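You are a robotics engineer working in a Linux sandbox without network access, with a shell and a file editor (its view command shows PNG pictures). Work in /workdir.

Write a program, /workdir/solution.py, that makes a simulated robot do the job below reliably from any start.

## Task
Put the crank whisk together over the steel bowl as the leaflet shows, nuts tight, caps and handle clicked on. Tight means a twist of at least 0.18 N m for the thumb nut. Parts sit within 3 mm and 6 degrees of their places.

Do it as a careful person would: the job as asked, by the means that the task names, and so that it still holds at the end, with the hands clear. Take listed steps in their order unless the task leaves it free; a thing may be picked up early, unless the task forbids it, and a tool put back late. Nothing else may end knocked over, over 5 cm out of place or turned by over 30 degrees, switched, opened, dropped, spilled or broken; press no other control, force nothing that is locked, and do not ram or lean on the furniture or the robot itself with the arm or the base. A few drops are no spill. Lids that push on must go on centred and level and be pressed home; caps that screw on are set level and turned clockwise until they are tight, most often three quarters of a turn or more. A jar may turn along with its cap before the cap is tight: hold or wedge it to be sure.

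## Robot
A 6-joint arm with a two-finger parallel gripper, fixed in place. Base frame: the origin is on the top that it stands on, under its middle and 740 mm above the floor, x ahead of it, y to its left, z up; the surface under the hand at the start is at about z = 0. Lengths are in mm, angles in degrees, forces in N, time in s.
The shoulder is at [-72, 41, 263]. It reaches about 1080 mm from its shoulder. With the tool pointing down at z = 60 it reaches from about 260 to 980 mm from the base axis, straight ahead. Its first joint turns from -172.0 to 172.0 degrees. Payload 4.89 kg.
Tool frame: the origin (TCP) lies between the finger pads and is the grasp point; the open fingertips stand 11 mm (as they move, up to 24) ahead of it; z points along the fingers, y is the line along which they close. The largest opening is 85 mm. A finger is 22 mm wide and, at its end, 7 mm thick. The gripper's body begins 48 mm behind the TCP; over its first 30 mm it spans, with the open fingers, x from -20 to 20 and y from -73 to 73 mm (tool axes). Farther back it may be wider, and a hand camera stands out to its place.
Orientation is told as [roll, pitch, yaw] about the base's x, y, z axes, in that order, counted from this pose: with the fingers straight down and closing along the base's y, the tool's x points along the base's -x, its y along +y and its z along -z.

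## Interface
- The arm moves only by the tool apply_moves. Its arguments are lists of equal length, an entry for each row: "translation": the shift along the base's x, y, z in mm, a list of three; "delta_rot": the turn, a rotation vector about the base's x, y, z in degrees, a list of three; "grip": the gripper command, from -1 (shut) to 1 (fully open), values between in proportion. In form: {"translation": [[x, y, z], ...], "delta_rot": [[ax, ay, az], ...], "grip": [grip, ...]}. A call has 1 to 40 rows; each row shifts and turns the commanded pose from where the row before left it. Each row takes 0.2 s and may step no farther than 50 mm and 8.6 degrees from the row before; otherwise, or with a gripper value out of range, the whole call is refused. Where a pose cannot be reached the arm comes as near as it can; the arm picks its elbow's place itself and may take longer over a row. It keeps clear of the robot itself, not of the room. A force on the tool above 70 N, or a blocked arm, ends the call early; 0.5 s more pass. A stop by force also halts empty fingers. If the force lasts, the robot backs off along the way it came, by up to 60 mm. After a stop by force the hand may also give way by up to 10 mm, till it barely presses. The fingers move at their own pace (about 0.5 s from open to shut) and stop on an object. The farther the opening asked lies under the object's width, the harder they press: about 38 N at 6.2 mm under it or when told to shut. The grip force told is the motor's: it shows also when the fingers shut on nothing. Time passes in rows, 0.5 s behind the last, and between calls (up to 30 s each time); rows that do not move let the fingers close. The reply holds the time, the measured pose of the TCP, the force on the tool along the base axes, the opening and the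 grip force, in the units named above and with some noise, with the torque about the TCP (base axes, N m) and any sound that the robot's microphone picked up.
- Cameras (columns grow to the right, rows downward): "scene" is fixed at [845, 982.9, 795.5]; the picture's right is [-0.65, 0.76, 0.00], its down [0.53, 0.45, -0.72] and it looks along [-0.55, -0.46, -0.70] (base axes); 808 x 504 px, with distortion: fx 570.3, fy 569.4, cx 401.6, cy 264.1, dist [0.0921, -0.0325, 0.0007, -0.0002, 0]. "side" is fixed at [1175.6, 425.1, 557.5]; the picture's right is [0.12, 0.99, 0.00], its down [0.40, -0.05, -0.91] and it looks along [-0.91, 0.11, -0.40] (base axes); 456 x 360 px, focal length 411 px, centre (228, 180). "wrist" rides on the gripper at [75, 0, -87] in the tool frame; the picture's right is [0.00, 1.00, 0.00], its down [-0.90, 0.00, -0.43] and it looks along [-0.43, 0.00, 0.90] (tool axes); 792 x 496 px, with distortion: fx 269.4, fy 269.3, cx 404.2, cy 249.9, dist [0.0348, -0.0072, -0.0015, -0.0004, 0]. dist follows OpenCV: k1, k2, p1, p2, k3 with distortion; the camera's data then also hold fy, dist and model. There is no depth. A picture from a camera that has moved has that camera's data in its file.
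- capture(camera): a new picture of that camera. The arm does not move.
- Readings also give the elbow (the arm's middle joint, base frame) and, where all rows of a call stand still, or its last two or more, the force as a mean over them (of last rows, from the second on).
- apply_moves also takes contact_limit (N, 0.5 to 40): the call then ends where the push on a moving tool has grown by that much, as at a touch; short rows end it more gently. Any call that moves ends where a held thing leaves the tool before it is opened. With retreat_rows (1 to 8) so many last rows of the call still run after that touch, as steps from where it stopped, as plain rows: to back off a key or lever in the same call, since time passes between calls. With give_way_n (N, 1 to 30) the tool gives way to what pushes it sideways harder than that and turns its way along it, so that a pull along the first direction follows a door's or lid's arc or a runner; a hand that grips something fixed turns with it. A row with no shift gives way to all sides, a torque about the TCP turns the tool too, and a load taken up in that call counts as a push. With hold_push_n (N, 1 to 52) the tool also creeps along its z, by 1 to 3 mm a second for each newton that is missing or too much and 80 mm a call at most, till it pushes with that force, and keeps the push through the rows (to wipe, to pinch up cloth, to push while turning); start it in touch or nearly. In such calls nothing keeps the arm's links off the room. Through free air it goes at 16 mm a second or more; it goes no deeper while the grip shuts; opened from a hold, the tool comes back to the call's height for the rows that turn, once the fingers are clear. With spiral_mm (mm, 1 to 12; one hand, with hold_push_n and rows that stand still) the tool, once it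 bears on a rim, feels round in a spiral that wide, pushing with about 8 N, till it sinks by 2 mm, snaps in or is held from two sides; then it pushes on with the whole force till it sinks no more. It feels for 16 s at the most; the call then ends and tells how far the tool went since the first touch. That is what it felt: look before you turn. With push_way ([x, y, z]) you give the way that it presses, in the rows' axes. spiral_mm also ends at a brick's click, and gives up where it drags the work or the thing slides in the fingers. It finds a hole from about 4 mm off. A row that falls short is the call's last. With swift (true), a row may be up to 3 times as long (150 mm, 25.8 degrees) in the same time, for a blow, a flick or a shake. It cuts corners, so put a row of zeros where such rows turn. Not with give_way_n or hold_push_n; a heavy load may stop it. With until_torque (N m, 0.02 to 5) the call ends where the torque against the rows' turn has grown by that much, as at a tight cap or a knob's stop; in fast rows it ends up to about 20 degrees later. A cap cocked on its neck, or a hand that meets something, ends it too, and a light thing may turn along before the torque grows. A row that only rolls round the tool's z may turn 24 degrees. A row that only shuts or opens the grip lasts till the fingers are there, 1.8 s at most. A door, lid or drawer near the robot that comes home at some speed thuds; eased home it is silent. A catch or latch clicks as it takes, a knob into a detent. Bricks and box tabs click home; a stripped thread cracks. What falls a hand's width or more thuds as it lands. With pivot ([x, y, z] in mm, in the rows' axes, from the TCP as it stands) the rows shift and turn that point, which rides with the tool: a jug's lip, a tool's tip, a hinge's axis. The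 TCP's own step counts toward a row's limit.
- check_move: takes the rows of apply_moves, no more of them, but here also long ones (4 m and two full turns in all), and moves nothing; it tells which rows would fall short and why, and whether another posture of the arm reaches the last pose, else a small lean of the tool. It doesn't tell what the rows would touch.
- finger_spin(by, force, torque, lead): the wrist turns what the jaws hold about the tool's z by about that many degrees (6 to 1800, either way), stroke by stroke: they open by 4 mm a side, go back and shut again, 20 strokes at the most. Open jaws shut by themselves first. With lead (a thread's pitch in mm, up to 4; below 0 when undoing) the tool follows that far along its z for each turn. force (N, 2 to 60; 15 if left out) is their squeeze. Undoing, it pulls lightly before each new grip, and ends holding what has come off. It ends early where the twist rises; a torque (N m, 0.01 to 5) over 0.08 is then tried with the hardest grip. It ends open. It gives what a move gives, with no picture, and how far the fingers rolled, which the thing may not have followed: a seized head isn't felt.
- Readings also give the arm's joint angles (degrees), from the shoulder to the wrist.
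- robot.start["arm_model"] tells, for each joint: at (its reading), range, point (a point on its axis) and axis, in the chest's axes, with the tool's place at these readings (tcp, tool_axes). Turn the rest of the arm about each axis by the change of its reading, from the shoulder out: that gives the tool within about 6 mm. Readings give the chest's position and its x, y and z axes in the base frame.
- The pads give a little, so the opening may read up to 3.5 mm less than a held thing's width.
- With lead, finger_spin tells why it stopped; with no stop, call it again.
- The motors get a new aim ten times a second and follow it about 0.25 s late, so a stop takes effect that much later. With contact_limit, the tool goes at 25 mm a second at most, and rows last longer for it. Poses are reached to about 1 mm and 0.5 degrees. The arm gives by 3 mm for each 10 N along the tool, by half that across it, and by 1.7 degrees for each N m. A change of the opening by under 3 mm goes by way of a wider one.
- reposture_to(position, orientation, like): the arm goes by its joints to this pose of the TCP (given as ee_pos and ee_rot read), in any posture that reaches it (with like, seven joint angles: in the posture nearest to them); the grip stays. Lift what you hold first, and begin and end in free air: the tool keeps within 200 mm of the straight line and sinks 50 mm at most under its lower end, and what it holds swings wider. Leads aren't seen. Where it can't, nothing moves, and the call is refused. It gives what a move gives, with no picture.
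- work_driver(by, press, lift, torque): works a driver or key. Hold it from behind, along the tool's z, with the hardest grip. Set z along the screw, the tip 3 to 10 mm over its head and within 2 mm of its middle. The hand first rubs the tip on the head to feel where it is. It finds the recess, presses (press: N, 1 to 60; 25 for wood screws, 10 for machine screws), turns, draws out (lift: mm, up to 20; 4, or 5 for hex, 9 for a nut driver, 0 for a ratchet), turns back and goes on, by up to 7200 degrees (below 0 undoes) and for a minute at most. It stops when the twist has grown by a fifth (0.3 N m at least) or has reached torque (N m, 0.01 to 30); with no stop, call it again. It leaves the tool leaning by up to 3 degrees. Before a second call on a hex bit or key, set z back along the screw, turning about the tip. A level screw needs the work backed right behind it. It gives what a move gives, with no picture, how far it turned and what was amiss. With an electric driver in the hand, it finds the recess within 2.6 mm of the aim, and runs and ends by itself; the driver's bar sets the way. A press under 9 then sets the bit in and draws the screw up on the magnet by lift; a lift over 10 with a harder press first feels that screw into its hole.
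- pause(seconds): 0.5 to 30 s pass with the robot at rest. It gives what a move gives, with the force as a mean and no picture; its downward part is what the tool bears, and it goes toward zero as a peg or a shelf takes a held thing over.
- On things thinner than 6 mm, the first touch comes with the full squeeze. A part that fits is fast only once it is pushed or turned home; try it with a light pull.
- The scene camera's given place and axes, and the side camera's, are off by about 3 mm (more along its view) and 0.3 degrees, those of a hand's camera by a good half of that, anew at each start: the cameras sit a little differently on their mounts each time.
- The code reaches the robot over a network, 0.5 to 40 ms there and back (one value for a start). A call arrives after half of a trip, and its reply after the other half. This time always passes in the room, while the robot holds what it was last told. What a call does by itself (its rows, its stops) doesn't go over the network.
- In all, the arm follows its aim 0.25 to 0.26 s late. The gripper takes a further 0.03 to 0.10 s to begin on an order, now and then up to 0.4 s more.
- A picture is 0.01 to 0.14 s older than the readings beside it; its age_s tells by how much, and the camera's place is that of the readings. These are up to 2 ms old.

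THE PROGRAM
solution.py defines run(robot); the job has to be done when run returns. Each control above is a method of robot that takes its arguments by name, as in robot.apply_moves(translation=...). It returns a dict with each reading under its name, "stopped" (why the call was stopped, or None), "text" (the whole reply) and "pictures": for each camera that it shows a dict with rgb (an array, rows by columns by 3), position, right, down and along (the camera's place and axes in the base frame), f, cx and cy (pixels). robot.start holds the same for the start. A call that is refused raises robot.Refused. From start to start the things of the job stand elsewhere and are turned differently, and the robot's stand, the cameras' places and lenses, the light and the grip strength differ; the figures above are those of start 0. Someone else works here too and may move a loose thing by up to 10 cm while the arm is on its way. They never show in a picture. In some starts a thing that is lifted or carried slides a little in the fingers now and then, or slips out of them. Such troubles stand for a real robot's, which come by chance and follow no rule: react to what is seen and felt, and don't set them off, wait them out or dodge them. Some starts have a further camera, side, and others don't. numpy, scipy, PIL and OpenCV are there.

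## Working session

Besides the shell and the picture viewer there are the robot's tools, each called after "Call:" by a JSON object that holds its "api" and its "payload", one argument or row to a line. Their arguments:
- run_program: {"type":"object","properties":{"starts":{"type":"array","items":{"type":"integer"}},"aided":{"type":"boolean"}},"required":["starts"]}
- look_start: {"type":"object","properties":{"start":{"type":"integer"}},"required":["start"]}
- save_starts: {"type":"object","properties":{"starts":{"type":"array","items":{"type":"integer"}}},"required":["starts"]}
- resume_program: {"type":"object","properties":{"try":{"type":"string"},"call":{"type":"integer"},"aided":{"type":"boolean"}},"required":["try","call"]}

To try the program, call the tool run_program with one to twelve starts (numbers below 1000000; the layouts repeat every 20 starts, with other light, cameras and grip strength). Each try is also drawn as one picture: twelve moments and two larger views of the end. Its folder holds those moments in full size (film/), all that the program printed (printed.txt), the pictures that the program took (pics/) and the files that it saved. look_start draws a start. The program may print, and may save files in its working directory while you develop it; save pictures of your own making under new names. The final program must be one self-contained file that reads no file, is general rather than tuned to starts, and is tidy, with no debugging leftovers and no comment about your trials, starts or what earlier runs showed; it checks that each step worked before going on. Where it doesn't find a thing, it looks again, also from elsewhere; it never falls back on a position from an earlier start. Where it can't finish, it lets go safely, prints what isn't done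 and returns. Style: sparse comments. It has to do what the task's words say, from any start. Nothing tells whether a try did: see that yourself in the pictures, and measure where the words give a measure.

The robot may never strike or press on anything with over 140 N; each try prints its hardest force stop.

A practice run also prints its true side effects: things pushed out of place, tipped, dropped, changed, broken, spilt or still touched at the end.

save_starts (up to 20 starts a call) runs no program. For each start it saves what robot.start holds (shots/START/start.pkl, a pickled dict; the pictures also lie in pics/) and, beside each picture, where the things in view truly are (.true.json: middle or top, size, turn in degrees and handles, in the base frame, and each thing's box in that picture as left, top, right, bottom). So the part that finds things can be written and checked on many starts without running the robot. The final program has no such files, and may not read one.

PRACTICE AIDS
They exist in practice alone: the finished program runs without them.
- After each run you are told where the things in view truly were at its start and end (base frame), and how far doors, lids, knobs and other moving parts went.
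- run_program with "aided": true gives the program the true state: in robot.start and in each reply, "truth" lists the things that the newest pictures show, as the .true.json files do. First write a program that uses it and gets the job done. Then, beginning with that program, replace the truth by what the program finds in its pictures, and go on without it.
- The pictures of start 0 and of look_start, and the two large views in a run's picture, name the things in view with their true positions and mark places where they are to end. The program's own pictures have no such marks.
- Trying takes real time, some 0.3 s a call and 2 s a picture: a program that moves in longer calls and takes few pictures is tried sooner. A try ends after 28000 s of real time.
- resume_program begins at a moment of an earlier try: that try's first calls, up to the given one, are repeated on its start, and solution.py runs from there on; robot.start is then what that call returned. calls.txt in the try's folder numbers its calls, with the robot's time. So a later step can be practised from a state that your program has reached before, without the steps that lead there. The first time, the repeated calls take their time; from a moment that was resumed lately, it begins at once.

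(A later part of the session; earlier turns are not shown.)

```bash
cd /workdir && cat src/h_plans.py
```

```text
# ---------------------------------------------------------------- choosing grasps

HOVER, POISE, MAKESHIFT = 65.0, 24.0, 12.0
# A grip gives the tool in the part's axes; one that costs MAKESHIFT or more is only good for moving the part aside.
Grip = collections.namedtuple("Grip", "tool width opening cost")
Plan = collections.namedtuple("Plan", "thing grip spin back lift cost")
LEANS = (0, 8, -8, 15, -15, 22, -22, 30, -30, 45, -45)


def grips_at(tool, width, cost):
    """A wide grip, and one for tight places."""
    return [Grip(tool, width, width + 18, cost), Grip(tool, width, width + 10, cost + 2)]


def pinch(width, floor, lean, yaw=0.0, centre=ZERO, cost=0.0):
    """Grips with the pads' lowest corner at the height floor of the part."""
    tool, sine = tool_pose(ZERO, yaw, lean), np.sin(np.radians(lean))
    tips = centre + (floor + 11 * abs(sine)) * Z + 12 * sine * heading(yaw)
    return grips_at(tool.shifted(tips - tip_ahead(width) * tool.axis), width, cost + abs(lean) / 12 + (lean > 0) * lean / 60)


def rolled(grip, roll):
    """The same grip from a hand that leans sideways."""
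    tips = Pose(grip.tool.out(tip_ahead(grip.width) * Z))
    tool = tips @ Pose(ZERO, turn(roll * heading(bearing(grip.tool.R[:, 1]) + 90))) @ tips.inverse() @ grip.tool
    lowest = tool.out(hand_skin(round(grip.opening))[0])[:, 2].min()
    return grip._replace(tool=tool.shifted(max(1.5 - lowest, 0) * Z), cost=grip.cost + MAKESHIFT + abs(roll) / 4)


def small_grips(width, floor, top_width, top_floor):
    plain = [grip for lean in LEANS for grip in pinch(width, floor, lean)]
    high = [grip for lean in LEANS for grip in pinch(top_width, top_floor, lean, cost=MAKESHIFT)]
    return plain + high + [rolled(grip, roll) for grip in plain + high if grip.opening < grip.width + 11 for roll in (-20, -10, 10, 20)]


def whisk_grips():
    def across(z, lean, width, beyond, cost):
        tool = tool_pose(z * Z, 0, lean)
        return grips_at(tool.shifted((beyond - tip_ahead(width)) * tool.axis), width, MAKESHIFT + cost + abs(abs(lean) - 90) / 20)

    slants = (0, 15, -15, 30, -30, 45, -45, 60, -60, 75, -75, 90, 110, 130)
    return ([grip for lean in slants for grip in pinch(9, 5.5 + max(lean - 90, 0) * 0.45, lean, cost=-abs(lean) / 20)]
            + [grip for lean in slants[:9] for grip in pinch(7, 17, lean, cost=6)]
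            + [grip for lean in (45, 60, 75, 90, 105, 120, 135) for side in (-1, 1) for grip in across(-31, side * lean, 7, 9, 0)]
            + [grip for lean in range(-120, 121, 15) for grip in across(1, lean, 50, 8, 3)]
            + [grip for lean in (45, 60, 75, 90, 105, 120, 135) for side in (-1, 1) for grip in across(-79, side * lean, 33, 8, 8)])


def rim_grip(lean, side):
    tool = Pose([98.5, 0, 103], turn(12 * Y) @ tool_pose(ZERO, 90 * side, lean).R)
    return Grip(tool, 2, 38, abs(lean) / 8)


def all_grips(kind):
    if kind == "ring":
        return [grip for lean in LEANS for yaw in (90, -90) for grip in pinch(12, 6, lean, yaw, 50 * X)]
    if kind == "bowl":
        return [rim_grip(lean, side) for lean in LEANS[:9] for side in (-1, 1)]
    if kind == "bridge":
        holes = [tool_pose(27 * Z, yaw) for yaw in (90, -90)]
        return ([Grip(tool, 41.5, 62, 0) for tool in holes]
                + [grip for lean in LEANS[:9] for yaw in range(0, 360, 45)
                   for grip in pinch(8, 30, lean, yaw, cost=5 if yaw % 180 == 90 else MAKESHIFT)])
    if kind == "crank":
        return ([grip for lean in LEANS for yaw in (0, 180) for grip in pinch(21.5, 16, lean, yaw)]
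                + [grip for lean in LEANS for yaw in (45, 135, 225, 315) for grip in pinch(55, 2.5, lean, yaw, cost=MAKESHIFT)]
                + [grip for lean in LEANS for yaw in range(0, 360, 30) for grip in pinch(6, 48, lean, yaw, CRANK_ARM * X, 2 * MAKESHIFT)])
    if kind == "funnel":
        return [grip for lean in LEANS for grip in pinch(58, 48, lean)]
    if kind == "whisk":
        return whisk_grips()
    return small_grips(*{"spacer": (22, 19, 22, 29), "nut": (28, 4.5, 28, 9), "gear": (27, 2.5, 18, 11), "cap": (16, 2.5, 16, 6),
                         "handle": (22.5, 14, 23, 23), "blue cap": (21, 2.5, 21, 7)}[kind])


HOLLOW = ("ring", "bowl", "bridge")
GIRTHS = {"spacer": [(22, 24)], "nut": [(28, 10)], "gear": [(27, 5), (18, 14)], "cap": [(16, 8)], "handle": [(23, 22)], "blue cap": [(21, 9)],
          "funnel": [(58, 57), (21, 12)]}


def symmetries(kind):
    return [Pose()] if kind in ("bridge", "crank") else spins(10)


def workable(kind, grips):
    """The grips in which the hand keeps off the part itself, the best first."""
    own = Obstacles(SHAPES[kind].solids)

    def clear(grip):
        fingers, hand = (grip.tool.out(points) for points in hand_skin(round(grip.opening)))
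        return kind in HOLLOW or min(own.gap(fingers), own.gap(hand)) > 0.3

    return sorted(filter(clear, grips), key=lambda grip: grip.cost)


@functools.lru_cache(maxsize=None)
def upright_grips(kind):
    return workable(kind, all_grips(kind))


def tipped(thing):
    return thing.kind in TILTS and thing.pose.tilt > 30


def grips_of(thing):
    """A part that has tipped over is taken aslant, so that it can be turned up again."""
    if not tipped(thing):
        return upright_grips(thing.kind)
    level, grips = thing.skin[:, 2].min(), []
    for rank, (width, z) in enumerate(GIRTHS[thing.kind]):
        centre, cost = thing.pose.out(z * Z), 2 * rank + MAKESHIFT * (thing.kind != "funnel")
        for yaw, lean in itertools.product((0, 180), (15, -15, 30, -30, 38, -38, 45, -45, 55, -55)):
            grips += pinch(width, max(level + 1.5, centre[2] - 9), lean, bearing(thing.pose.axis) + yaw, flat(centre), cost)
    return workable(thing.kind, [grip._replace(tool=thing.pose.inverse() @ grip.tool) for grip in grips])


def easiest_way_in(clearance, tool, thing=None):
    """The strain of the best straight way for the open hand to a pose at a thing, and where that way begins."""
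    if clearance.strain([tool]) == np.inf:
        return np.inf, HOVER * Z
    y = tool.R[:, 1]
    ways = [-tool.axis, unit(Z - y[2] * y)]
    if thing is not None and thing.kind not in HOLLOW:
        own = Obstacles(thing.solids)
        ways += [way for way in (turn(angle * y) @ ways[1] for angle in (25, -25, 50, -50, 75, -75))]
        ways = ways[:1] + [way for way in ways[1:] if all(own.gap(tool.shifted(step * way).out(points)) > 0.3 for step in (6, 15, 30)
                                                          for points in (clearance.fingers, clearance.hand))]
    best = np.inf, HOVER * ways[0]
    for cost, way in [(0.3 * rank, HOVER * way) for rank, way in enumerate(ways)] + [(2, 0.6 * HOVER * ways[0])]:
        if best[0] > cost + 1:
            strain = cost + clearance.strain([tool.shifted(share * way) for share in (1, 0.6, 0.3, 0.1, 0)])
            best = min(best, (strain, way), key=lambda item: item[0])
    return best


class Lifts:
    """Ways to take a thing out from among its neighbours without catching them, each a list of shifts."""
    WAYS = [[70 * Z]] + [[reach * heading(angle) + up * Z, reach * heading(angle) + 70 * Z]
                         for reach, up in ((14, 12), (25, 4), (45, 4), (80, 4)) for angle in range(0, 360, 30)]

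    def __init__(self, thing, others):
        self.points = thing.skin
        hangs = thing.pose.p[2] > 80 and thing.pose.tilt < 9
        self.ways = [[(125 if thing.kind == "whisk" else 70) * Z]] if hangs else self.WAYS
        self.around = Obstacles([solid for other in others for solid in other.solids
                                 if not hangs and Obstacles([solid]).gap(self.points) > -9])
        self.least, self.verdicts = min(self.around.gap(self.points), 1.5) - 1.2, {}

    def __iter__(self):
        for index, shifts in enumerate(self.ways):
            if index not in self.verdicts:
                steps = np.vstack([np.linspace(a, b, int(norm(b - a) / 4) + 2)[1:] for a, b in zip([ZERO, *shifts], shifts)])
                self.verdicts[index] = all(self.around.gap(self.points + step) > self.least for step in steps)
            if self.verdicts[index]:
                yield shifts


def passing(tool, shifts):
    return [tool.shifted(a + share * (b - a)) for a, b in zip([ZERO, *shifts], shifts) for share in (0.25, 0.5, 0.75, 1)]


def ranked(clearance, poses, grasp, slant=0.0):
    """The poses of a part at which the hand has room for this grasp, each with its strain, the easiest first."""
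    found = []
    for pose in poses:
        tool = pose @ grasp
        strain = clearance.strain([tool]) if tool.axis[2] < -0.05 else np.inf
        if strain < np.inf:
            found.append((strain + abs(posture(tool)[5]) / 300 + slant * abs(tool.R[2, 1]), pose))
    return sorted(found, key=lambda item: item[0])


def placings(scene, thing, grasp, opening, seats, entry, turning, most):
    """The poses of the part at which it can be set down and let go, each with its strain, the easiest first."""
    clearance, found = Clearance(scene.solids(thing), opening), []
    for strain, pose in ranked(clearance, [seat @ spin for seat in seats for spin in symmetries(thing.kind)], grasp, 3):
        tool = pose @ grasp
        strain += clearance.strain([tool.shifted(rise * Z) for rise in (entry + POISE + 5, entry / 2 + 10, 8)])
        if strain < np.inf and turning:
            strain += clearance.strain([pose @ upright(ZERO, angle) @ grasp for angle in np.linspace(-turning, turning, 7)])
        if strain < np.inf:
            strain += easiest_way_in(clearance, tool)[0]
        if strain < np.inf:
            found.append((strain / 2, pose))
        if len(found) == most:
            break
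    return sorted(found, key=lambda item: item[0])


def choose(scene, thing, grips, seats, entry=0.0, turning=0.0, barred=(), without=()):
    """The best way to take a thing with one of the grips so that it can be set on one of the seats, or None."""
    others = [other for other in scene.things if other not in (thing, *without)]
    solids, cover, ways_up, best = scene.solids(thing, *without), scene.cover(thing, *without), Lifts(thing, others), None
    for grip in grips:
        if not any(ways_up) or best and grip.cost + 1.5 >= best.cost:
            break
        opened, shut, takes = Clearance(solids, grip.opening), Clearance(solids, grip.width), []
        for strain, pose in ranked(opened, [thing.pose @ spin for spin in symmetries(thing.kind)], grip.tool, 3 * (thing.kind != "bowl")):
            tool = pose @ grip.tool
            if any(alike(tool, other) for other in barred):
                continue
            way_in, back = easiest_way_in(opened, tool, thing)
            lift = way_in < np.inf and next((shifts for shifts in ways_up if shut.strain(passing(tool, shifts)) < np.inf), None)
            if lift:
                blind = hidden_by(cover, thing.pose.out(LOOKS[thing.kind].inner), (tool.shifted(back) @ scene.mount).p).mean()
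                takes.append((grip.cost + 0.7 * (strain + way_in) + 3 * blind + len(lift) - 1, thing.pose.inverse() @ pose, back, lift))
            if len(takes) == 4:
                break
        if takes:
            cost, spin, back, lift = min(takes, key=lambda take: take[0])
            if not best or cost < best.cost:
                places = placings(scene, thing, grip.tool, grip.width + 10, seats, entry, turning, 2)
                if places:
                    best = cheapest([best, Plan(thing, grip, spin, back, lift, cost + 0.5 * places[0][0])])
    return best


def cheapest(plans):
    return min(filter(None, plans), key=lambda plan: plan.cost, default=None)


def alike(a, b):
    return norm(a.p - b.p) < 25 and norm(turn_vector(a.R @ b.R.T)) < 20


def righted(kind, tilt):
    """The tilt at which to set a part down: one that has tipped over is turned up by a quarter turn."""
    return LYING if kind == "whisk" else tilt - 90 if tilt > 110 else 0


def free_spots(scene, thing, tilt):
    """Poses on bare table, in easy reach, for setting a part down."""
    points = scene.table.out(sheet_of(*[(90 - half, half - 90) for half in scene.half], 15, 35))
    room = Obstacles([MOUNT_PLATE, *scene.solids(thing)]).distances(points).min(0)
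    radius = norm(flat(points - SHOULDER))
    worth = np.minimum(room, 130) - 0.5 * np.maximum(np.abs(radius - 580) - 130, 0) - 0.03 * norm(points - thing.pose.p)
    yaws = (90, 150, 30) if 10 < tilt < 170 else range(0, 360, 45) if thing.kind in ("crank", "bridge") else [0]
    spots = []
    for _ in range(2):
        best = flat(points[worth.argmax()])
        worth[norm(flat(points) - best) < 90] = -np.inf
        spots += [resting(thing.kind, tilt, bearing(SHOULDER - best) + yaw).shifted(best + 10 * thing.fell * Z) for yaw in yaws]
    return spots


def nut_room(scene, stand_pose):
    """How much room the arm has for turning the nuts of a stand at this pose."""
    clearance = Clearance(scene.walls, 42)
    return min(max(min(clearance.gap(tool_pose(stand_pose.out([side * POST, 0, z]), yaw + swing)) for z in (173, 225) for swing in (-90, 0, 90))
                   for yaw in range(0, 360, 45)) for side in (-1, 1))


def way_to_drag(scene, stand, home):
    """A grip on a stud and a pose near home to pull the stand to, if its nuts cannot be turned where it is."""
    room, best = nut_room(scene, stand.pose), None
    if room > 4:
        return None
    around, clearance = Obstacles([MOUNT_PLATE, *scene.solids(stand)]), Clearance(scene.solids(stand), 26)
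    for side, angle, reach in itertools.product((-1, 1), range(-90, 91, 30), (25, 42)):
        lead, trail = stand.pose.out(side * np.array([POST * X + reach * heading(angle), -0.6 * POST * X]))
        goal = upright(lead - POST * unit(lead - trail), bearing(side * (lead - trail)))
        if norm(goal.p - home.p) > 45 or min(around.gap(pose.out(skin_of("stand"))) for pose in line(stand.pose, goal)) < 4:
            continue
        gain = min(nut_room(scene, goal), 20) - reach / 10 - abs(angle) / 30
        for lean, yaw in itertools.product((0, 15, -15, 30, -30), range(0, 360, 45)) if gain > room else ():
            grip = pinch(8, 118, lean, yaw, side * POST * X)[0]
            ends = [pose @ grip.tool for pose in (stand.pose, goal)]
            worth = gain - grip.cost - clearance.strain([ends[0].shifted(-50 * ends[0].axis), *ends, ends[1].shifted(-50 * ends[1].axis)])
            if worth > room:
                room, best = worth, (grip._replace(tool=ends[0]), goal)
    return best
```

```bash
cd /workdir && cat src/i_job.py src/z_debug.py
```

```text
# ---------------------------------------------------------------- the job

# How far over its seat a part first meets its host, the push that seats it, and the way it must still be screwed down.
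Joint = collections.namedtuple("Joint", "entry force thread clicks", defaults=(0.0, False))
JOINTS = {"ring": Joint(5, 6), "bowl": Joint(12, 6), "spacer": Joint(65, 8), "bridge": Joint(25, 8), "nut": Joint(13, 6, thread=8),
          "whisk": Joint(99, 6), "gear": Joint(28, 6), "cap": Joint(10, 6, clicks=True), "funnel": Joint(28, 6), "crank": Joint(57, 8),
          "handle": Joint(18, 6, clicks=True), "blue cap": Joint(12, 6, clicks=True)}
ORDER = ["ring", "bowl", "spacer", "spacer", "bridge", "nut", "nut", "whisk", "whisk", "gear", "gear", "cap", "cap", "funnel", "crank",
         "handle", "blue cap"]
TURNING = {"nut": 90.0, "gear": 35.0}
NUT_TORQUE, NUT_PITCH = 0.28, 1.25
AWKWARD = 10.0


class Job:
    def __init__(self, robot):
        self.robot, self.arm = robot, Arm(robot)
        self.scene = Scene(robot, self.arm)
        self.mishaps = (Trouble, robot.Refused)
        self.grip, self.tilt, self.safe, self.done = None, 0.0, None, 0
        self.barred, self.located, self.holds = [], set(), {}

    def assemble(self):
        self.scene.survey()
        stand = self.make_room()
        self.located.add(stand)
        self.install("ring", stand, Pose(18 * Z))
        bowl = self.install("bowl", stand, Pose(18 * Z))
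        self.adjust(bowl, bowl, self.bowl_correction)
        for side in (-1, 1):
            self.install("spacer", stand, Pose([side * POST, 0, 93]))
        bridge = self.install("bridge", stand, upright(133 * Z, 0 if stand.pose.into(SHOULDER)[1] < 0 else 180))
        for side in (-1, 1):
            self.install("nut", stand, Pose([side * POST, 0, 145]))
        whisks = [self.install("whisk", bridge, Pose([side * SPINDLE, 0, 12])) for side in (-1, 1)]
        for whisk in whisks:
            self.install("gear", whisk, Pose(4 * Z))
        for whisk in whisks:
            self.install("cap", whisk, Pose(22 * Z))
        self.install("funnel", bridge, Pose([0, TAB, -16]))
        crank = self.install("crank", bridge, Pose(16 * Z))
        handle = self.install("handle", crank, Pose([CRANK_ARM, 0, 45]))
        self.install("blue cap", bridge, Pose(61 * Z))
        self.adjust(crank, handle, self.crank_correction)

    def install(self, kind, host, seat):
        self.barred = []
        for attempt in range(12):
            log("==", kind, attempt, self.arm.reply["time_s"], time.process_time())  #D
            try:
                self.recover(host.pose @ seat)
                if host not in self.located:
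                    self.locate(host)
                thing = self.fetch(kind, host.pose @ seat)
                self.build_in(thing, host, seat)
                self.done += 1
                return thing
            except self.mishaps as mishap:
                log("TROUBLE", str(mishap))  #D
                reason = mishap
        raise Trouble(f"the {kind} could not be built in: {reason}")

    def recover(self, goal=None):
        """Backs out of whatever went wrong; sets down a held part, or looks for one that fell."""
        arm = self.arm
        if self.safe is not None:
            safe, self.safe = self.safe, None
            arm.follow([safe], 8)
        if arm.held is not None:
            self.set_down()
        if arm.lost is not None and goal is not None:
            thing, arm.lost = arm.lost, None
            if not self.fell_into_place(thing, goal):
                self.scene.fallen[thing.kind] = thing.pose.axis
                self.scene.seek(thing)

    def fell_into_place(self, thing, goal):
        """Whether a part that was let go over its seat is now on it or part of the way down."""
        if norm(flat(thing.pose.p - goal.p)) > 15:
            return False
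        poses = [Pose(goal.p + height * Z, thing.pose.R) for height in np.arange(0, JOINTS[thing.kind].entry, 7)]
        thing.pose = poses[0]
        return self.scene.measure(thing, slides(Z), poses) and self.in_sight(thing, self.scene.picture())

    def leave(self):
        """Ends with an empty hand, clear of everything."""
        for attempt in range(3):
            try:
                self.recover()
                any(self.scene.travel(self.arm.aim.shifted(rise * Z)) for rise in (90, 45))
                return
            except self.mishaps:
                continue

    # ------------------------------------------------------------ taking and setting down

    def plan_to_build(self, thing, goal):
        grips = [grip for grip in grips_of(thing) if grip.cost < MAKESHIFT and (thing.kind != "nut" or grip.tool.axis[2] < -0.999)]
        return choose(self.scene, thing, grips, [goal], JOINTS[thing.kind].entry, TURNING.get(thing.kind, 0), self.barred)

    def plan_to_move(self, things, without=()):
        return cheapest(choose(self.scene, thing, grips_of(thing), free_spots(self.scene, thing, righted(thing.kind, thing.pose.tilt)),
                               0, 0, self.barred, without) for thing in things)

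    def plan_to_clear(self, things, moved):
        """A way to move the nearest loose part that makes it harder to get at one of these things."""
        def distance(other):
            return min(norm(flat(other.pose.p - thing.pose.p)) for thing in things)

        near = [other for other in self.scene.things
                if other.host is None and other.kind in JOINTS and other not in moved and 0 < distance(other) < 190]
        free = self.plan_to_move(things, near)
        if free is None:
            return None
        tool = free.thing.pose @ free.spin @ free.grip.tool
        way = passing(tool, [free.back]) + passing(tool, free.lift) + [tool]
        hand = np.vstack([pose.out(points) for pose in way for points in (*hand_skin(round(free.grip.opening)),
                                                                          free.grip.tool.into(skin_of(free.thing.kind)))])
        gaps = {other: Obstacles(other.solids).gap(hand) for other in near}
        plans = (self.plan_to_move([other]) for other in sorted(near, key=gaps.get)[:2] if gaps[other] < 12)
        return next(filter(None, plans), None)

    def next_move(self, things, goal, moved):
        """A plan to build one of the things in, or else to move it or a neighbour; tells which of the two it is."""
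        direct = cheapest(self.plan_to_build(thing, goal) for thing in things)
        if direct and direct.cost < AWKWARD:
            return direct, True
        things = [thing for thing in things if tipped(thing) or thing not in moved]
        aside = self.plan_to_move(things)
        if things and not (aside and aside.cost - aside.grip.cost < AWKWARD):
            aside = cheapest([aside, self.plan_to_clear(things, moved)])
        return (direct, True) if direct and not (aside and aside.cost + 2 < direct.cost) else (aside, False)

    def fetch(self, kind, goal):
        """Takes a loose part in a way that suits its seat; first makes room or moves it if there is no good way."""
        moved = []
        for attempt in range(6):
            plan, direct = self.next_move(self.scene.loose(kind), goal, moved)
            if plan is None:
                break
            self.pick(plan)
            if direct:
                return plan.thing
            self.set_down()
            moved.append(plan.thing)
        self.barred = []
        self.scene.seek(self.scene.loose(kind)[0])
        raise Trouble("no way to take it")

    def in_sight(self, thing, view):
        share = likeness(thing, [view], self.scene.cover(thing))
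        log("   share", share or -1.0)  #D
        return share is None or share > 0.5

    def confirm(self, thing):
        """Makes sure that a loose part is where it is taken to be."""
        scene = self.scene
        view, before = scene.picture(), thing.pose
        matched = scene.refine(thing, [view], 5, doubt=4)
        log("  confirm", thing.pose.p, thing.pose.p - before.p, matched)  #D
        share = likeness(thing, [view], scene.cover(thing))
        if share is not None and (share < 0.5 or matched < 0.25):
            if thing.fell:
                scene.fallen[thing.kind] = thing.pose.axis
            scene.seek(thing)
            raise Trouble("it is not where it was")

    def pick(self, plan):
        arm, thing, self.grip = self.arm, plan.thing, plan.grip
        log("  plan", thing.kind, thing.pose.tilt, angle_between(plan.grip.tool.axis, -Z), plan.grip.width, plan.grip.opening, plan.cost, plan.lift)  #D
        tool = thing.pose @ plan.spin @ plan.grip.tool
        if not (self.scene.travel(tool.shifted(plan.back), plan.grip.opening) and arm.reaches([tool])):
            self.barred.append(tool)
            raise Trouble("no way there")
        self.confirm(thing)
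        thing.pose = thing.pose @ plan.spin
        tool, self.tilt = thing.pose @ plan.grip.tool, thing.pose.tilt
        self.safe = tool.shifted(plan.back)
        arm.settle(self.safe, 1.5)
        if not arm.feel(tool.shifted(0.03 * plan.back), 12):
            self.barred.append(tool)
            raise Trouble("the hand met something")
        arm.settle(tool, 0.7)
        arm.grip(0)
        if not self.take_hold(thing, tool):
            arm.grip(plan.grip.opening)
            raise Trouble("the grasp missed")
        self.safe = tool.shifted(plan.lift[-1])
        if not all(arm.feel(tool.shifted(shift), 15) for shift in plan.lift):
            self.barred.append(tool)
            arm.feel(tool, 8)
            self.release(None)
            raise Trouble("it is caught")
        self.safe = None
        if DROPS and DROPS[0][0] == thing.kind: test_drop(self)  #D

    def take_hold(self, thing, tool):
        """Notes how the part sits in the shut fingers, if they have it as planned."""
        arm, grip = self.arm, self.grip
        log("  width", arm.width, grip.width)  #D
        if abs(arm.width - grip.width + 0.5) > (4 if grip.cost < MAKESHIFT else 9) or arm.width < 0.6:
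            return False
        pose = arm.tool @ grip.tool.inverse().shifted(arm.tool.into(tool.p) * (X + Z))
        level = slides(unit(cross(Z, arm.tool.R[:, 1])))
        seen, matched = fit(thing.shape, pose, [self.scene.picture()], level, self.scene.cover(thing), 6, True, 1.0)
        log("   held", (seen.p - pose.p) @ arm.tool.R, matched)  #D
        thing.pose = seen if matched > 0.45 else pose
        if norm(thing.pose.p - pose.p) > 4:
            return False
        thing.hand_over(arm)
        arm.held = thing
        return True

    def regard(self):
        """Measures whether the held part has slid down between the fingers."""
        thing = self.arm.held
        pose, matched = fit(thing.shape, thing.pose, [self.scene.picture()], slides(Z), self.scene.cover(thing), 9, True)
        log("  in hand", pose.p[2] - thing.pose.p[2], matched)  #D
        if matched > 0.45 and norm(pose.p - thing.pose.p) > 1.2:
            thing.pose = pose

    def carry(self, seats, entry, turning=0.0):
        """Takes the held part over the handiest of the seats; returns its pose there, or None if there is no way."""
        thing = self.arm.held
        for strain, pose in placings(self.scene, thing, self.grip.tool, self.grip.width + 10, seats, entry, turning, 8):
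            if self.scene.travel(pose.shifted((entry + POISE) * Z) @ thing.seat.inverse()):
                self.safe = self.arm.aim
                self.regard()
                return pose
        return None

    def release(self, host):
        arm = self.arm
        thing = arm.let_go(host)
        roomy = Clearance(self.scene.solids(thing), self.grip.opening).of_hand(arm.tool) > 1
        arm.grip(self.grip.opening if roomy else self.grip.width + 10)
        self.withdraw(thing)

    def withdraw(self, thing):
        arm = self.arm
        self.safe = arm.aim.shifted(easiest_way_in(Clearance(self.scene.solids(thing), arm.opening), arm.aim, thing)[1])
        arm.follow([self.safe], 12)
        self.safe = None

    def set_down(self):
        """Puts the held part on bare table: as it should stand if the grasp allows that, else as it is held."""
        arm, scene, thing = self.arm, self.scene, self.arm.held
        rest = self.carry(free_spots(scene, thing, righted(thing.kind, self.tilt)), 0) or self.carry(free_spots(scene, thing, self.tilt), 0)
        if rest is None:
            raise Trouble("no way to a free spot")
        arm.feel(rest.shifted(6 * Z) @ thing.seat.inverse(), 8)
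        arm.press(4, 10)
        arm.ease()
        self.release(None)
        thing.pose = Pose(flat(thing.pose.p) + resting(thing.kind, rest.tilt, 0).p[2] * Z, rest.R)
        if not (thing.fell and thing.kind in TILTS and scene.examine(thing, rest.axis)):
            self.confirm(thing)

    # ------------------------------------------------------------ building in

    def locate(self, host):
        """Measures a part that others are to go on; tells whether it was seen."""
        self.located.add(host)
        if host.kind == "crank":
            return self.scene.measure(host, TURN, [host.pose @ spin for spin in spins(15)], LEVER, 10)
        if host.kind == "stand":
            return self.scene.measure(host, SLIDE_TURN, [host.pose @ upright(ZERO, yaw) for yaw in (0, -3, 3, -6, 6)], search=16)
        return self.scene.measure(host, SLIDE if host.kind == "whisk" else SLIDE_TURN, search=8)

    def build_in(self, thing, host, seat):
        arm, joint = self.arm, JOINTS[thing.kind]
        goal = self.carry([host.pose @ seat], joint.entry, TURNING.get(thing.kind, 0))
        if goal is None:
            raise Trouble("no way to its place")
        seat = host.pose.inverse() @ goal
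        for attempt in range(2):
            start = (goal @ thing.seat.inverse()).shifted((joint.entry + 7) * Z)
            if arm.feel(start, 8):
                arm.settle(start)
            if self.lower(thing, goal, joint, 3 + 2 * attempt):
                break
            arm.follow([arm.aim.shifted((self.safe.p[2] - arm.aim.p[2]) * Z), self.safe], 6)
            self.regard()
        else:
            self.located.discard(host)
            self.set_down()
            if thing.fell and joint.clicks:
                thing.pose = resting(thing.kind, 180, 0).shifted(flat(thing.pose.p))
            raise Trouble("it does not go in")
        arm.ease()
        self.holds[thing] = self.grip._replace(tool=host.pose.inverse() @ arm.tool)
        if joint.thread:
            self.tighten(thing, goal)
        else:
            self.release(None)
        thing.host, thing.seat = host, seat
        if not self.in_sight(thing, self.scene.picture()) and not self.scene.measure(thing, SLIDE):
            thing.hand_over(None)
            arm.lost = thing
            raise Trouble("it did not stay in its place")

    def lower(self, thing, goal, joint, spiral):
        """Lets the held part down to its seat by feel; tells whether it is home."""
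        arm, close = self.arm, min((joint.entry - joint.thread) / 2, 4.5)
        arm.heard = ""

        def left():
            return thing.pose.p[2] - goal.p[2] - joint.thread

        def clicked():
            return joint.clicks and arm.heard.rfind("snap") > arm.heard.rfind("pop")

        for stage in range(4):
            before = np.inf
            while -6 < left() < before - 2 and not clicked():
                before = left()
                arm.press(joint.force, int(np.clip(before, 0, 75) / 3) + 4)
                log("   at", thing.pose.p - goal.p, np.array(arm.reply["force"]))  #D
            before = left()
            if before < close or clicked():
                break
            if thing.kind == "gear" and 11 < before < 21:
                axis, start = Pose(thing.pose.p), arm.aim
                angles = [*np.arange(2, 33, 2.0), *np.arange(24, -33, -2.0)][:40]
                arm.send([axis @ upright(ZERO, angle) @ axis.inverse() @ start for angle in angles],
                         hold_push_n=joint.force, push_way=[0, 0, -1])
            else:
                arm.press(joint.force, spiral_mm=spiral)
            log("   felt", thing.pose.p - goal.p, np.array(arm.reply["force"]))  #D
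            if left() > before - 1.5:
                wedged = "held from two sides" in (arm.reply["stopped"] or "")
                self.regard()
                close += 3 * (wedged and joint.entry - joint.thread > 10)
                break
        if not clicked() and (norm(flat(thing.pose.p - goal.p)) > 4.5 or not -7 < left() < close):
            return False
        for force in (10, 14, 19) if joint.clicks else ():
            if not clicked():
                arm.press(force, 6)
                log("   push", force, thing.pose.p - goal.p, np.array(arm.reply["force"]))  #D
        return clicked() or not joint.clicks

    def tighten(self, thing, goal):
        arm, top = self.arm, self.arm.tool.p[2]
        arm.let_go(None)
        arm.heard = ""
        for attempt in range(5):
            if "rose to the torque" not in arm.heard:
                arm.take(self.robot.finger_spin(by=1800, force=15, torque=NUT_TORQUE, lead=NUT_PITCH))
                log("   spun", top - arm.tool.p[2], arm.width)  #D
        thing.pose = thing.pose.shifted((arm.tool.p[2] - top) * Z)
        tight = "rose to the torque" in arm.heard and thing.pose.p[2] - goal.p[2] < 4.5
        arm.grip(max(arm.width, 42))
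        self.withdraw(thing)
        if not tight:
            raise Trouble("it does not run down tight")

    # ------------------------------------------------------------ moving things a little

    def nudge(self, thing, grip, goal, force, rise=0.0):
        """Takes hold of a part where the grip's tool is and slides it to the goal; returns the pose at which the hand let go."""
        arm, tool = self.arm, grip.tool
        try:
            if self.scene.travel(tool.shifted(-50 * tool.axis), grip.opening):
                self.safe = arm.aim
                if arm.feel(tool, 10):
                    arm.settle(tool)
                    arm.grip(0)
                    grasp = thing.pose.inverse() @ arm.tool
                    way = [pose @ grasp for pose in line(thing.pose, goal)]
                    arm.follow([pose.shifted(rise * Z) for pose in way], 2, contact_limit=force)
                    arm.settle(way[-1], 0.4)
                    thing.pose, tool = goal, arm.tool
        finally:
            if self.safe is not None:
                self.safe = arm.aim.shifted(-50 * arm.aim.axis)
                arm.grip(grip.opening)
                self.recover()
        return tool

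    def make_room(self):
        """Pulls the stand forward where it is too near the robot for the nuts to be turned; returns it."""
        scene, home = self.scene, self.scene.all("stand")[0].pose
        for attempt in range(3):
            stand = scene.loose("stand")[0]
            drag = way_to_drag(scene, stand, home)
            if drag is None:
                break
            log("  drag", drag[0].tool.p, drag[0].tool.axis, drag[1].p - stand.pose.p, drag[1].yaw - stand.pose.yaw)  #D
            with contextlib.suppress(*self.mishaps):
                self.nudge(stand, *drag, 25)
            if not self.locate(stand):
                scene.seek(stand)
        return scene.loose("stand")[0]

    def bowl_correction(self, bowl):
        if self.scene.measure(bowl, SLIDE, search=6) and norm(flat(bowl.seat.p)) > 1.5:
            return bowl.host.pose @ Pose(bowl.seat.p * Z, bowl.seat.R)
        return None

    def crank_correction(self, crank):
        self.locate(crank)
        return crank.host.pose @ Pose(crank.seat.p) if abs(crank.seat.yaw) > 2.5 else None

    def adjust(self, thing, handle, correction):
        """Takes hold again where the hand let go and moves a built-in part to the pose that correction asks for, if any."""
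        for attempt in range(3):
            goal, grip = correction(thing), self.holds[handle]
            log("  adjust", thing.kind, thing.seat.p, thing.seat.yaw)  #D
            if goal is None:
                return
            with contextlib.suppress(*self.mishaps):
                tool = self.nudge(thing, grip._replace(tool=handle.host.pose @ grip.tool), goal, 10, float(thing is handle))
                self.holds[handle] = grip._replace(tool=handle.host.pose.inverse() @ tool)


def run(robot):
    job = Job(robot)
    try:
        job.assemble()
    except (Trouble, Missing, robot.Refused) as trouble:
        print(f"Stopped, as {trouble}. Not built in: {', '.join(ORDER[job.done:])}.")
    finally:  #D
        dump(job.scene)  #D
    job.leave()


import pickle, time  #D
DEBUG = {"n": 0, "calls": 0}  #D
#D
#D
def log(*items):  #D
    def text(x):  #D
        if isinstance(x, (float, np.floating)): return f"{x:.2f}"  #D
        if isinstance(x, np.ndarray): return "[" + " ".join(f"{v:.1f}" for v in x.ravel()) + "]"  #D
        if isinstance(x, (list, tuple)): return "(" + " ".join(map(text, x)) + ")"  #D
        return str(x)  #D
    with open("log.txt", "a") as f: print(*map(text, items), file=f)  #D
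#D
#D
def note(reply):  #D
    DEBUG["calls"] += 1  #D
    with open("replies.txt", "a") as f: print(DEBUG["calls"], reply["text"].replace("\n", " | "), file=f)  #D
    sounds = [line for line in reply["text"].splitlines() if any(w in line for w in ("sound", "heard", "click", "thud", "crack"))]  #D
    if reply["stopped"] or sounds: log("   ! call", DEBUG["calls"], str(reply["stopped"]).split(";")[0][:110], *sounds)  #D
#D
#D
def keep(view, scene, reply):  #D
    DEBUG["n"] += 1  #D
    log(f"   pic {DEBUG['n']}")  #D
    pickle.dump(dict(tool=(view.tool.p, view.tool.R), width=view.width, mount=(view.mount.p, view.mount.R), focal=view.focal, centre=view.centre, dist=view.dist, png=cv2.imencode(".png", view.rgb)[1], state=state(scene), truth=reply.get("truth"), time=scene.arm.reply["time_s"]), open(f"p{DEBUG['n']:03d}.pkl", "wb"))  #D
#D
#D
def state(scene):  #D
    hosts = [None if t.host is None else -1 if t.host is scene.arm else scene.things.index(t.host) for t in scene.things]  #D
    return dict(things=[(t.kind, t.pose.p, t.pose.R, h) for t, h in zip(scene.things, hosts)], tint=scene.tint, half=scene.half, table=None if scene.table is None else (scene.table.p, scene.table.R))  #D
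#D
#D
def dump(scene):  #D
    import resource  #D
    log("END", scene.arm.reply["time_s"], time.process_time(), resource.getrusage(resource.RUSAGE_SELF).ru_maxrss // 1000, "MB")  #D
    pickle.dump(state(scene), open("end.pkl", "wb"))  #D
#D
#D
DROPS = []  #D
#D
#D
def test_drop(job):  #D
    kind, tilt, height = DROPS.pop(0)  #D
    arm, scene, thing = job.arm, job.scene, job.arm.held  #D
    log("TEST DROP", kind, tilt, height)  #D
    spots = [spot.shifted(height * Z) for spot in free_spots(scene, thing, tilt)]  #D
    if job.carry(spots, 0) is None: log("   no way to drop"); return  #D
    job.safe = None  #D
    arm.lost = arm.let_go(None)  #D
    arm.grip(arm.width + 25)  #D
    raise Trouble("test drop")  #D
```

```bash
cd /workdir && ls; cat t38.py; cat lg.sh; cat rv.py; cat ev.py
```

```text
__pycache__
build.py
cal.py
dev.py
ev.py
exp_rest.py
geo.py
leaf.py
lg.sh
lib0.py
lib1.py
pics
pq.sh
pr.sh
runs
rv.py
sc.py
shots
show.py
solution.py
src
src023
src025
start0
steps1.py
survey0.py
survey1.py
t1.py
t10.py
t11.py
t12.py
t13.py
t14.py
t15.py
t16.py
t17.py
t18.py
t19.py
t2.py
t20.py
t21.py
t22.py
t23.py
t24.py
t25.py
t26.py
t27.py
t28.py
t29.py
t3.py
t30.py
t31.py
t32.py
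t33.py
t34.py
t35.py
t36.py
t37.py
t38.py
t39.py
t4.py
t5.py
t6.py
t7.py
t8.py
t9.py
topv.py
truth.py
tv.py
v
whisks.pkl
from rv import *
import re
for d in sorted(glob.glob(f'runs/{sys.argv[1]}_*')):
    step={}; cur='survey'
    for l in open(d+'/log.txt'):
        if l.startswith('=='): cur=l.split()[1]
        m=re.match(r'\s+pic (\d+)',l)
        if m: step[int(m[1])]=cur
    last=None; out=[]
    for n,f in enumerate(sorted(glob.glob(d+'/p*.pkl')),1):
        T={t['name']:np.array(t['centre']) for t in pickle.load(open(f,'rb'))['truth'] or []}
        if all(k in T for k in('whisk stand','footed steel bowl')) and abs(T['footed steel bowl'][2]-70)<3:
            o=tuple((T['footed steel bowl']-T['whisk stand'])[:2].astype(int).tolist())
            if last is None or norm(np.subtract(o,last))>1.1: out.append(f'p{n}:{step.get(n)}{o}'); last=o
    print(d[9:],*out)
#!/bin/bash
# lg.sh START [from-regex] [lines]
d=$(ls -d runs/*_start$1 2>/dev/null | tail -1); [[ $1 == *_* ]] && d=runs/$1
grep -v "candidate\|   seen" $d/log.txt | sed 's/stopped in row [0-9]*: //; s/it sank and bears again, or is held from two sides/SANK/' | cut -c1-130 | awk -v r="${2:-.}" '$0~r{f=1} f' | head -${3:-60} | tr '\n' '|' | sed 's/| */|/g; s/|==/\n==/g; s/-0\.0\b/0/g; s/\b0\.0\b/0/g; s/\.00\b//g'; echo
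from dev import *
import dev,json
dev.log=lambda *a:None
def pic(d,n,mount=None):
    p=pickle.load(open(f'{d}/p{n:03d}.pkl','rb')); v=View.__new__(View)
    v.rgb=cv2.imdecode(p['png'],1); v.focal,v.centre,v.dist,v.width=p['focal'],p['centre'],p['dist'],p['width']; v.tool=Pose(*p['tool']); v.mount=mount or Pose(*p['mount']); v.labels=None
    v.truth=p.get('truth'); v.time=p.get('time'); v.state=p['state']; v.things=[Thing(k,Pose(a,R)) for k,a,R,h in p['state']['things']]; v.hosts=[h for *_,h in p['state']['things']]
    if p['state']['tint'] is not None: label_colours(v,p['state']['tint'])
    return v
def draw(v,kinds=None,scale=1.0,crop=None):
    im=cv2.resize(v.rgb[...,::-1].copy(),None,fx=scale,fy=scale,interpolation=cv2.INTER_CUBIC if scale>1 else cv2.INTER_AREA)
    for t in v.things:
        if len(t.shape.edges) and (kinds is None or t.kind in kinds):
            for q in Trace(v,t.shape,t.pose,[s for o in v.things if o is not t for s in o.cover],1,True).pixel: cv2.circle(im,tuple(np.rint(((q+.5)*scale-.5)*8).astype(int).tolist()),5,(255,0,255),-1,cv2.LINE_AA,3)
    if crop: im=im[int(crop[1]*scale):int(crop[3]*scale),int(crop[0]*scale):int(crop[2]*scale)]
    return im
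def rundir(s): return sorted(glob.glob(f'/workdir/runs/{s}*' if '_' in s else f'/workdir/runs/*_start{s}'))[-1]
if __name__=='__main__':
    # rv.py start cols scale crop n n n
    d=rundir(sys.argv[1]); crop=None if sys.argv[4]=='-' else list(map(int,sys.argv[4].split(','))); ims=[]
    for n in sys.argv[5:]:
        im=draw(pic(d,int(n)),None,float(sys.argv[3]),crop).copy(); cv2.putText(im,n,(3,16),0,.6,(0,255,0),2); ims.append(im)
    sheet(ims,int(sys.argv[2]))
import sys,re,glob
def rows(d):
    out={}
    for l in open(d+'/replies.txt'):
        n=int(l.split()[0]); g=lambda k:(re.search(k+r': (\[[^\]]*\]|[-\d.]+)',l) or [0,''])[1]
        extra=[p.strip()[:70] for p in l.split('|') if p.strip().startswith(('stopped','heard'))]
        out[n]=f"{n} t{g('time_s')} {g('ee_pos')} f{g(' force')} w{g('grip_width')} {' '.join(extra)}".replace(', ',' ')
    return out
if __name__=='__main__':
    if sys.argv[2]=='lost':
        for d in sorted(glob.glob(f'runs/{sys.argv[1]}_*')):
            R=rows(d)
            for n,l in R.items():
                if 'left the tool' in l or 'thud' in l: print(d[5:],'\n   ',R[n-1],'\n   ',l)
    else:
        R=rows(sorted(glob.glob(f'runs/{sys.argv[1]}' if '_' in sys.argv[1] else f'runs/*_start{sys.argv[1]}'))[-1])
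        for n in range(int(sys.argv[2]),int(sys.argv[3])+1): print(R[n])
```

```bash
cd /workdir && python3 t38.py 025; ./lg.sh 11 '== bridge' 90
```

```text
start0 p35:bowl(-1, -1) p39:bowl(-2, 1) p60:nut(0, 2) p64:nut(-1, 1)
start1 p30:bowl(-2, -2) p34:bowl(0, 0)
start10 p39:bowl(0, -1)
start11 p30:bowl(-1, 1) p51:nut(0, 0) p52:nut(3, -1)
start13 p35:bowl(2, -1) p39:bowl(0, 1)
start16 p39:bowl(1, 0)
start17 p30:bowl(0, -1) p49:nut(1, 0)
start18 p30:bowl(2, -1) p34:bowl(1, 2) p37:bowl(0, 0)
start2 p44:bowl(2, -3) p48:bowl(1, -1)
start7 p29:bowl(-1, 0) p56:nut(-2, 1)
== bridge 0 337.30 114.12|plan bridge 0 22 8 26 9.67 ([14.0 0 12.0] [14.0 0 70.0])|pic 42|confirm [417.1 -292.7 0] [0.2 0.1 0] 0.94|width 8 8|pic 43|held [-0.3 0 -0.1] 0.52|way 3.92|pic 44|in hand 0.46 0.82|at [-0.6 -0.4 8.2] [-0.4 3.1 4.2]|at [-0.6 -0.3 7.7] [-0.6 2.6 4.5]|! call 122 SANK|felt [-0.5 0.9 0.6] [-0.7 -0.6 -0.6]|at [-0.4 0.9 -0.1] [-0.3 1.9 5.1]|pic 45|share 0.96
== nut 0 381.40 116.32|plan nut 0 0 28 46 2.18 ([0 0 70.0])|pic 46|confirm [256.0 -696.4 0] [-0.1 -0.6 0] 0.72|width 28.80 28|pic 47|held [0.1 0 0] 0.62|pic 48|in hand 0.56 0.57|at [0 -0.4 7.7] [-0.5 1.6 6.1]|at [0 -0.4 7.7] [-0.9 1.7 5.4]|spun 3.70 44.60|spun 6.80 42.40|! call 140 the twist at the wrist rose to the torque asked for|spun 7.70 42.40|pic 49|share 1
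== nut 0 562.50 118.44|plan nut 0 21.48 28 38 28.27 ([0 0 70.0])|way 2.99|short: would fall short: row 16 (row 16: the arm would meet the robot's body; short by 3.0 mm and 0 degrees; no clear posture|TROUBLE no way there
== nut 1 562.50 124.04|plan nut 0 12.78 28 38 29.23 ([0 0 70.0])|pic 50|confirm [182.3 -263.2 0] [0.6 0.1 0] 0.64|width 27.90 28|pic 51|held [-3.9 0 0.6] 0.26|pic 52|in hand 3.13 0.23|pic 53|confirm [529.0 29.8 0] [2.4 0.9 0] 0.57|plan nut 0 0 28 46 2.38 ([0 0 70.0])|pic 54|confirm [529.1 29.4 0] [0.1 -0.4 0] 0.62|width 27.80 28|pic 55|held [0.6 0 0] 0.58|pic 56|in hand -0.09 0.59|at [0.2 -0.3 7.5] [-0.9 0.4 4.4]|at [0.2 -0.3 7.5] [-0.5 1.1 6.1]|spun 3.40 42.60|spun 6.50 42.60|! call 166 the twist at the wrist rose to the torque asked for|spun 7 42.60|pic 57|share 1
== whisk 0 790.80 143.72|pic 58|pic 59|pic 60|measure bridge [-0.8 0.9 0] [0 0 -0.1] 0.89 3|plan whisk 85 75 9 27 5.08 ([0 0 70.0])|pic 61|confirm [172.4 -492.0 24.6] [0.1 -0.6 0] 0.54|width 9.20 9|pic 62|held [-0.7 0 0.1] 0.50|pic 63|in hand 0.11 0.50|at [0.9 -0.6 70.4] [-0.4 -0.8 -0.8]|at [0.6 -0.6 37.8] [-0.7 -0.6 0.6]|at [0.2 -0.8 19.0] [-1.1 0.1 1.1]|at [0.7 -0.4 7.2] [-0.3 0 -0.2]|at [0.4 -0.4 -0.3] [0.1 0.3 -0.5]|at [0.4 -0.4 -1.7] [0.2 0.1 3.9]|pic 64|share -1
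== whisk 0 856.90 151.36|plan whisk 85 105 7 25 16.03 ([0 0 70.0])|pic 65|
```

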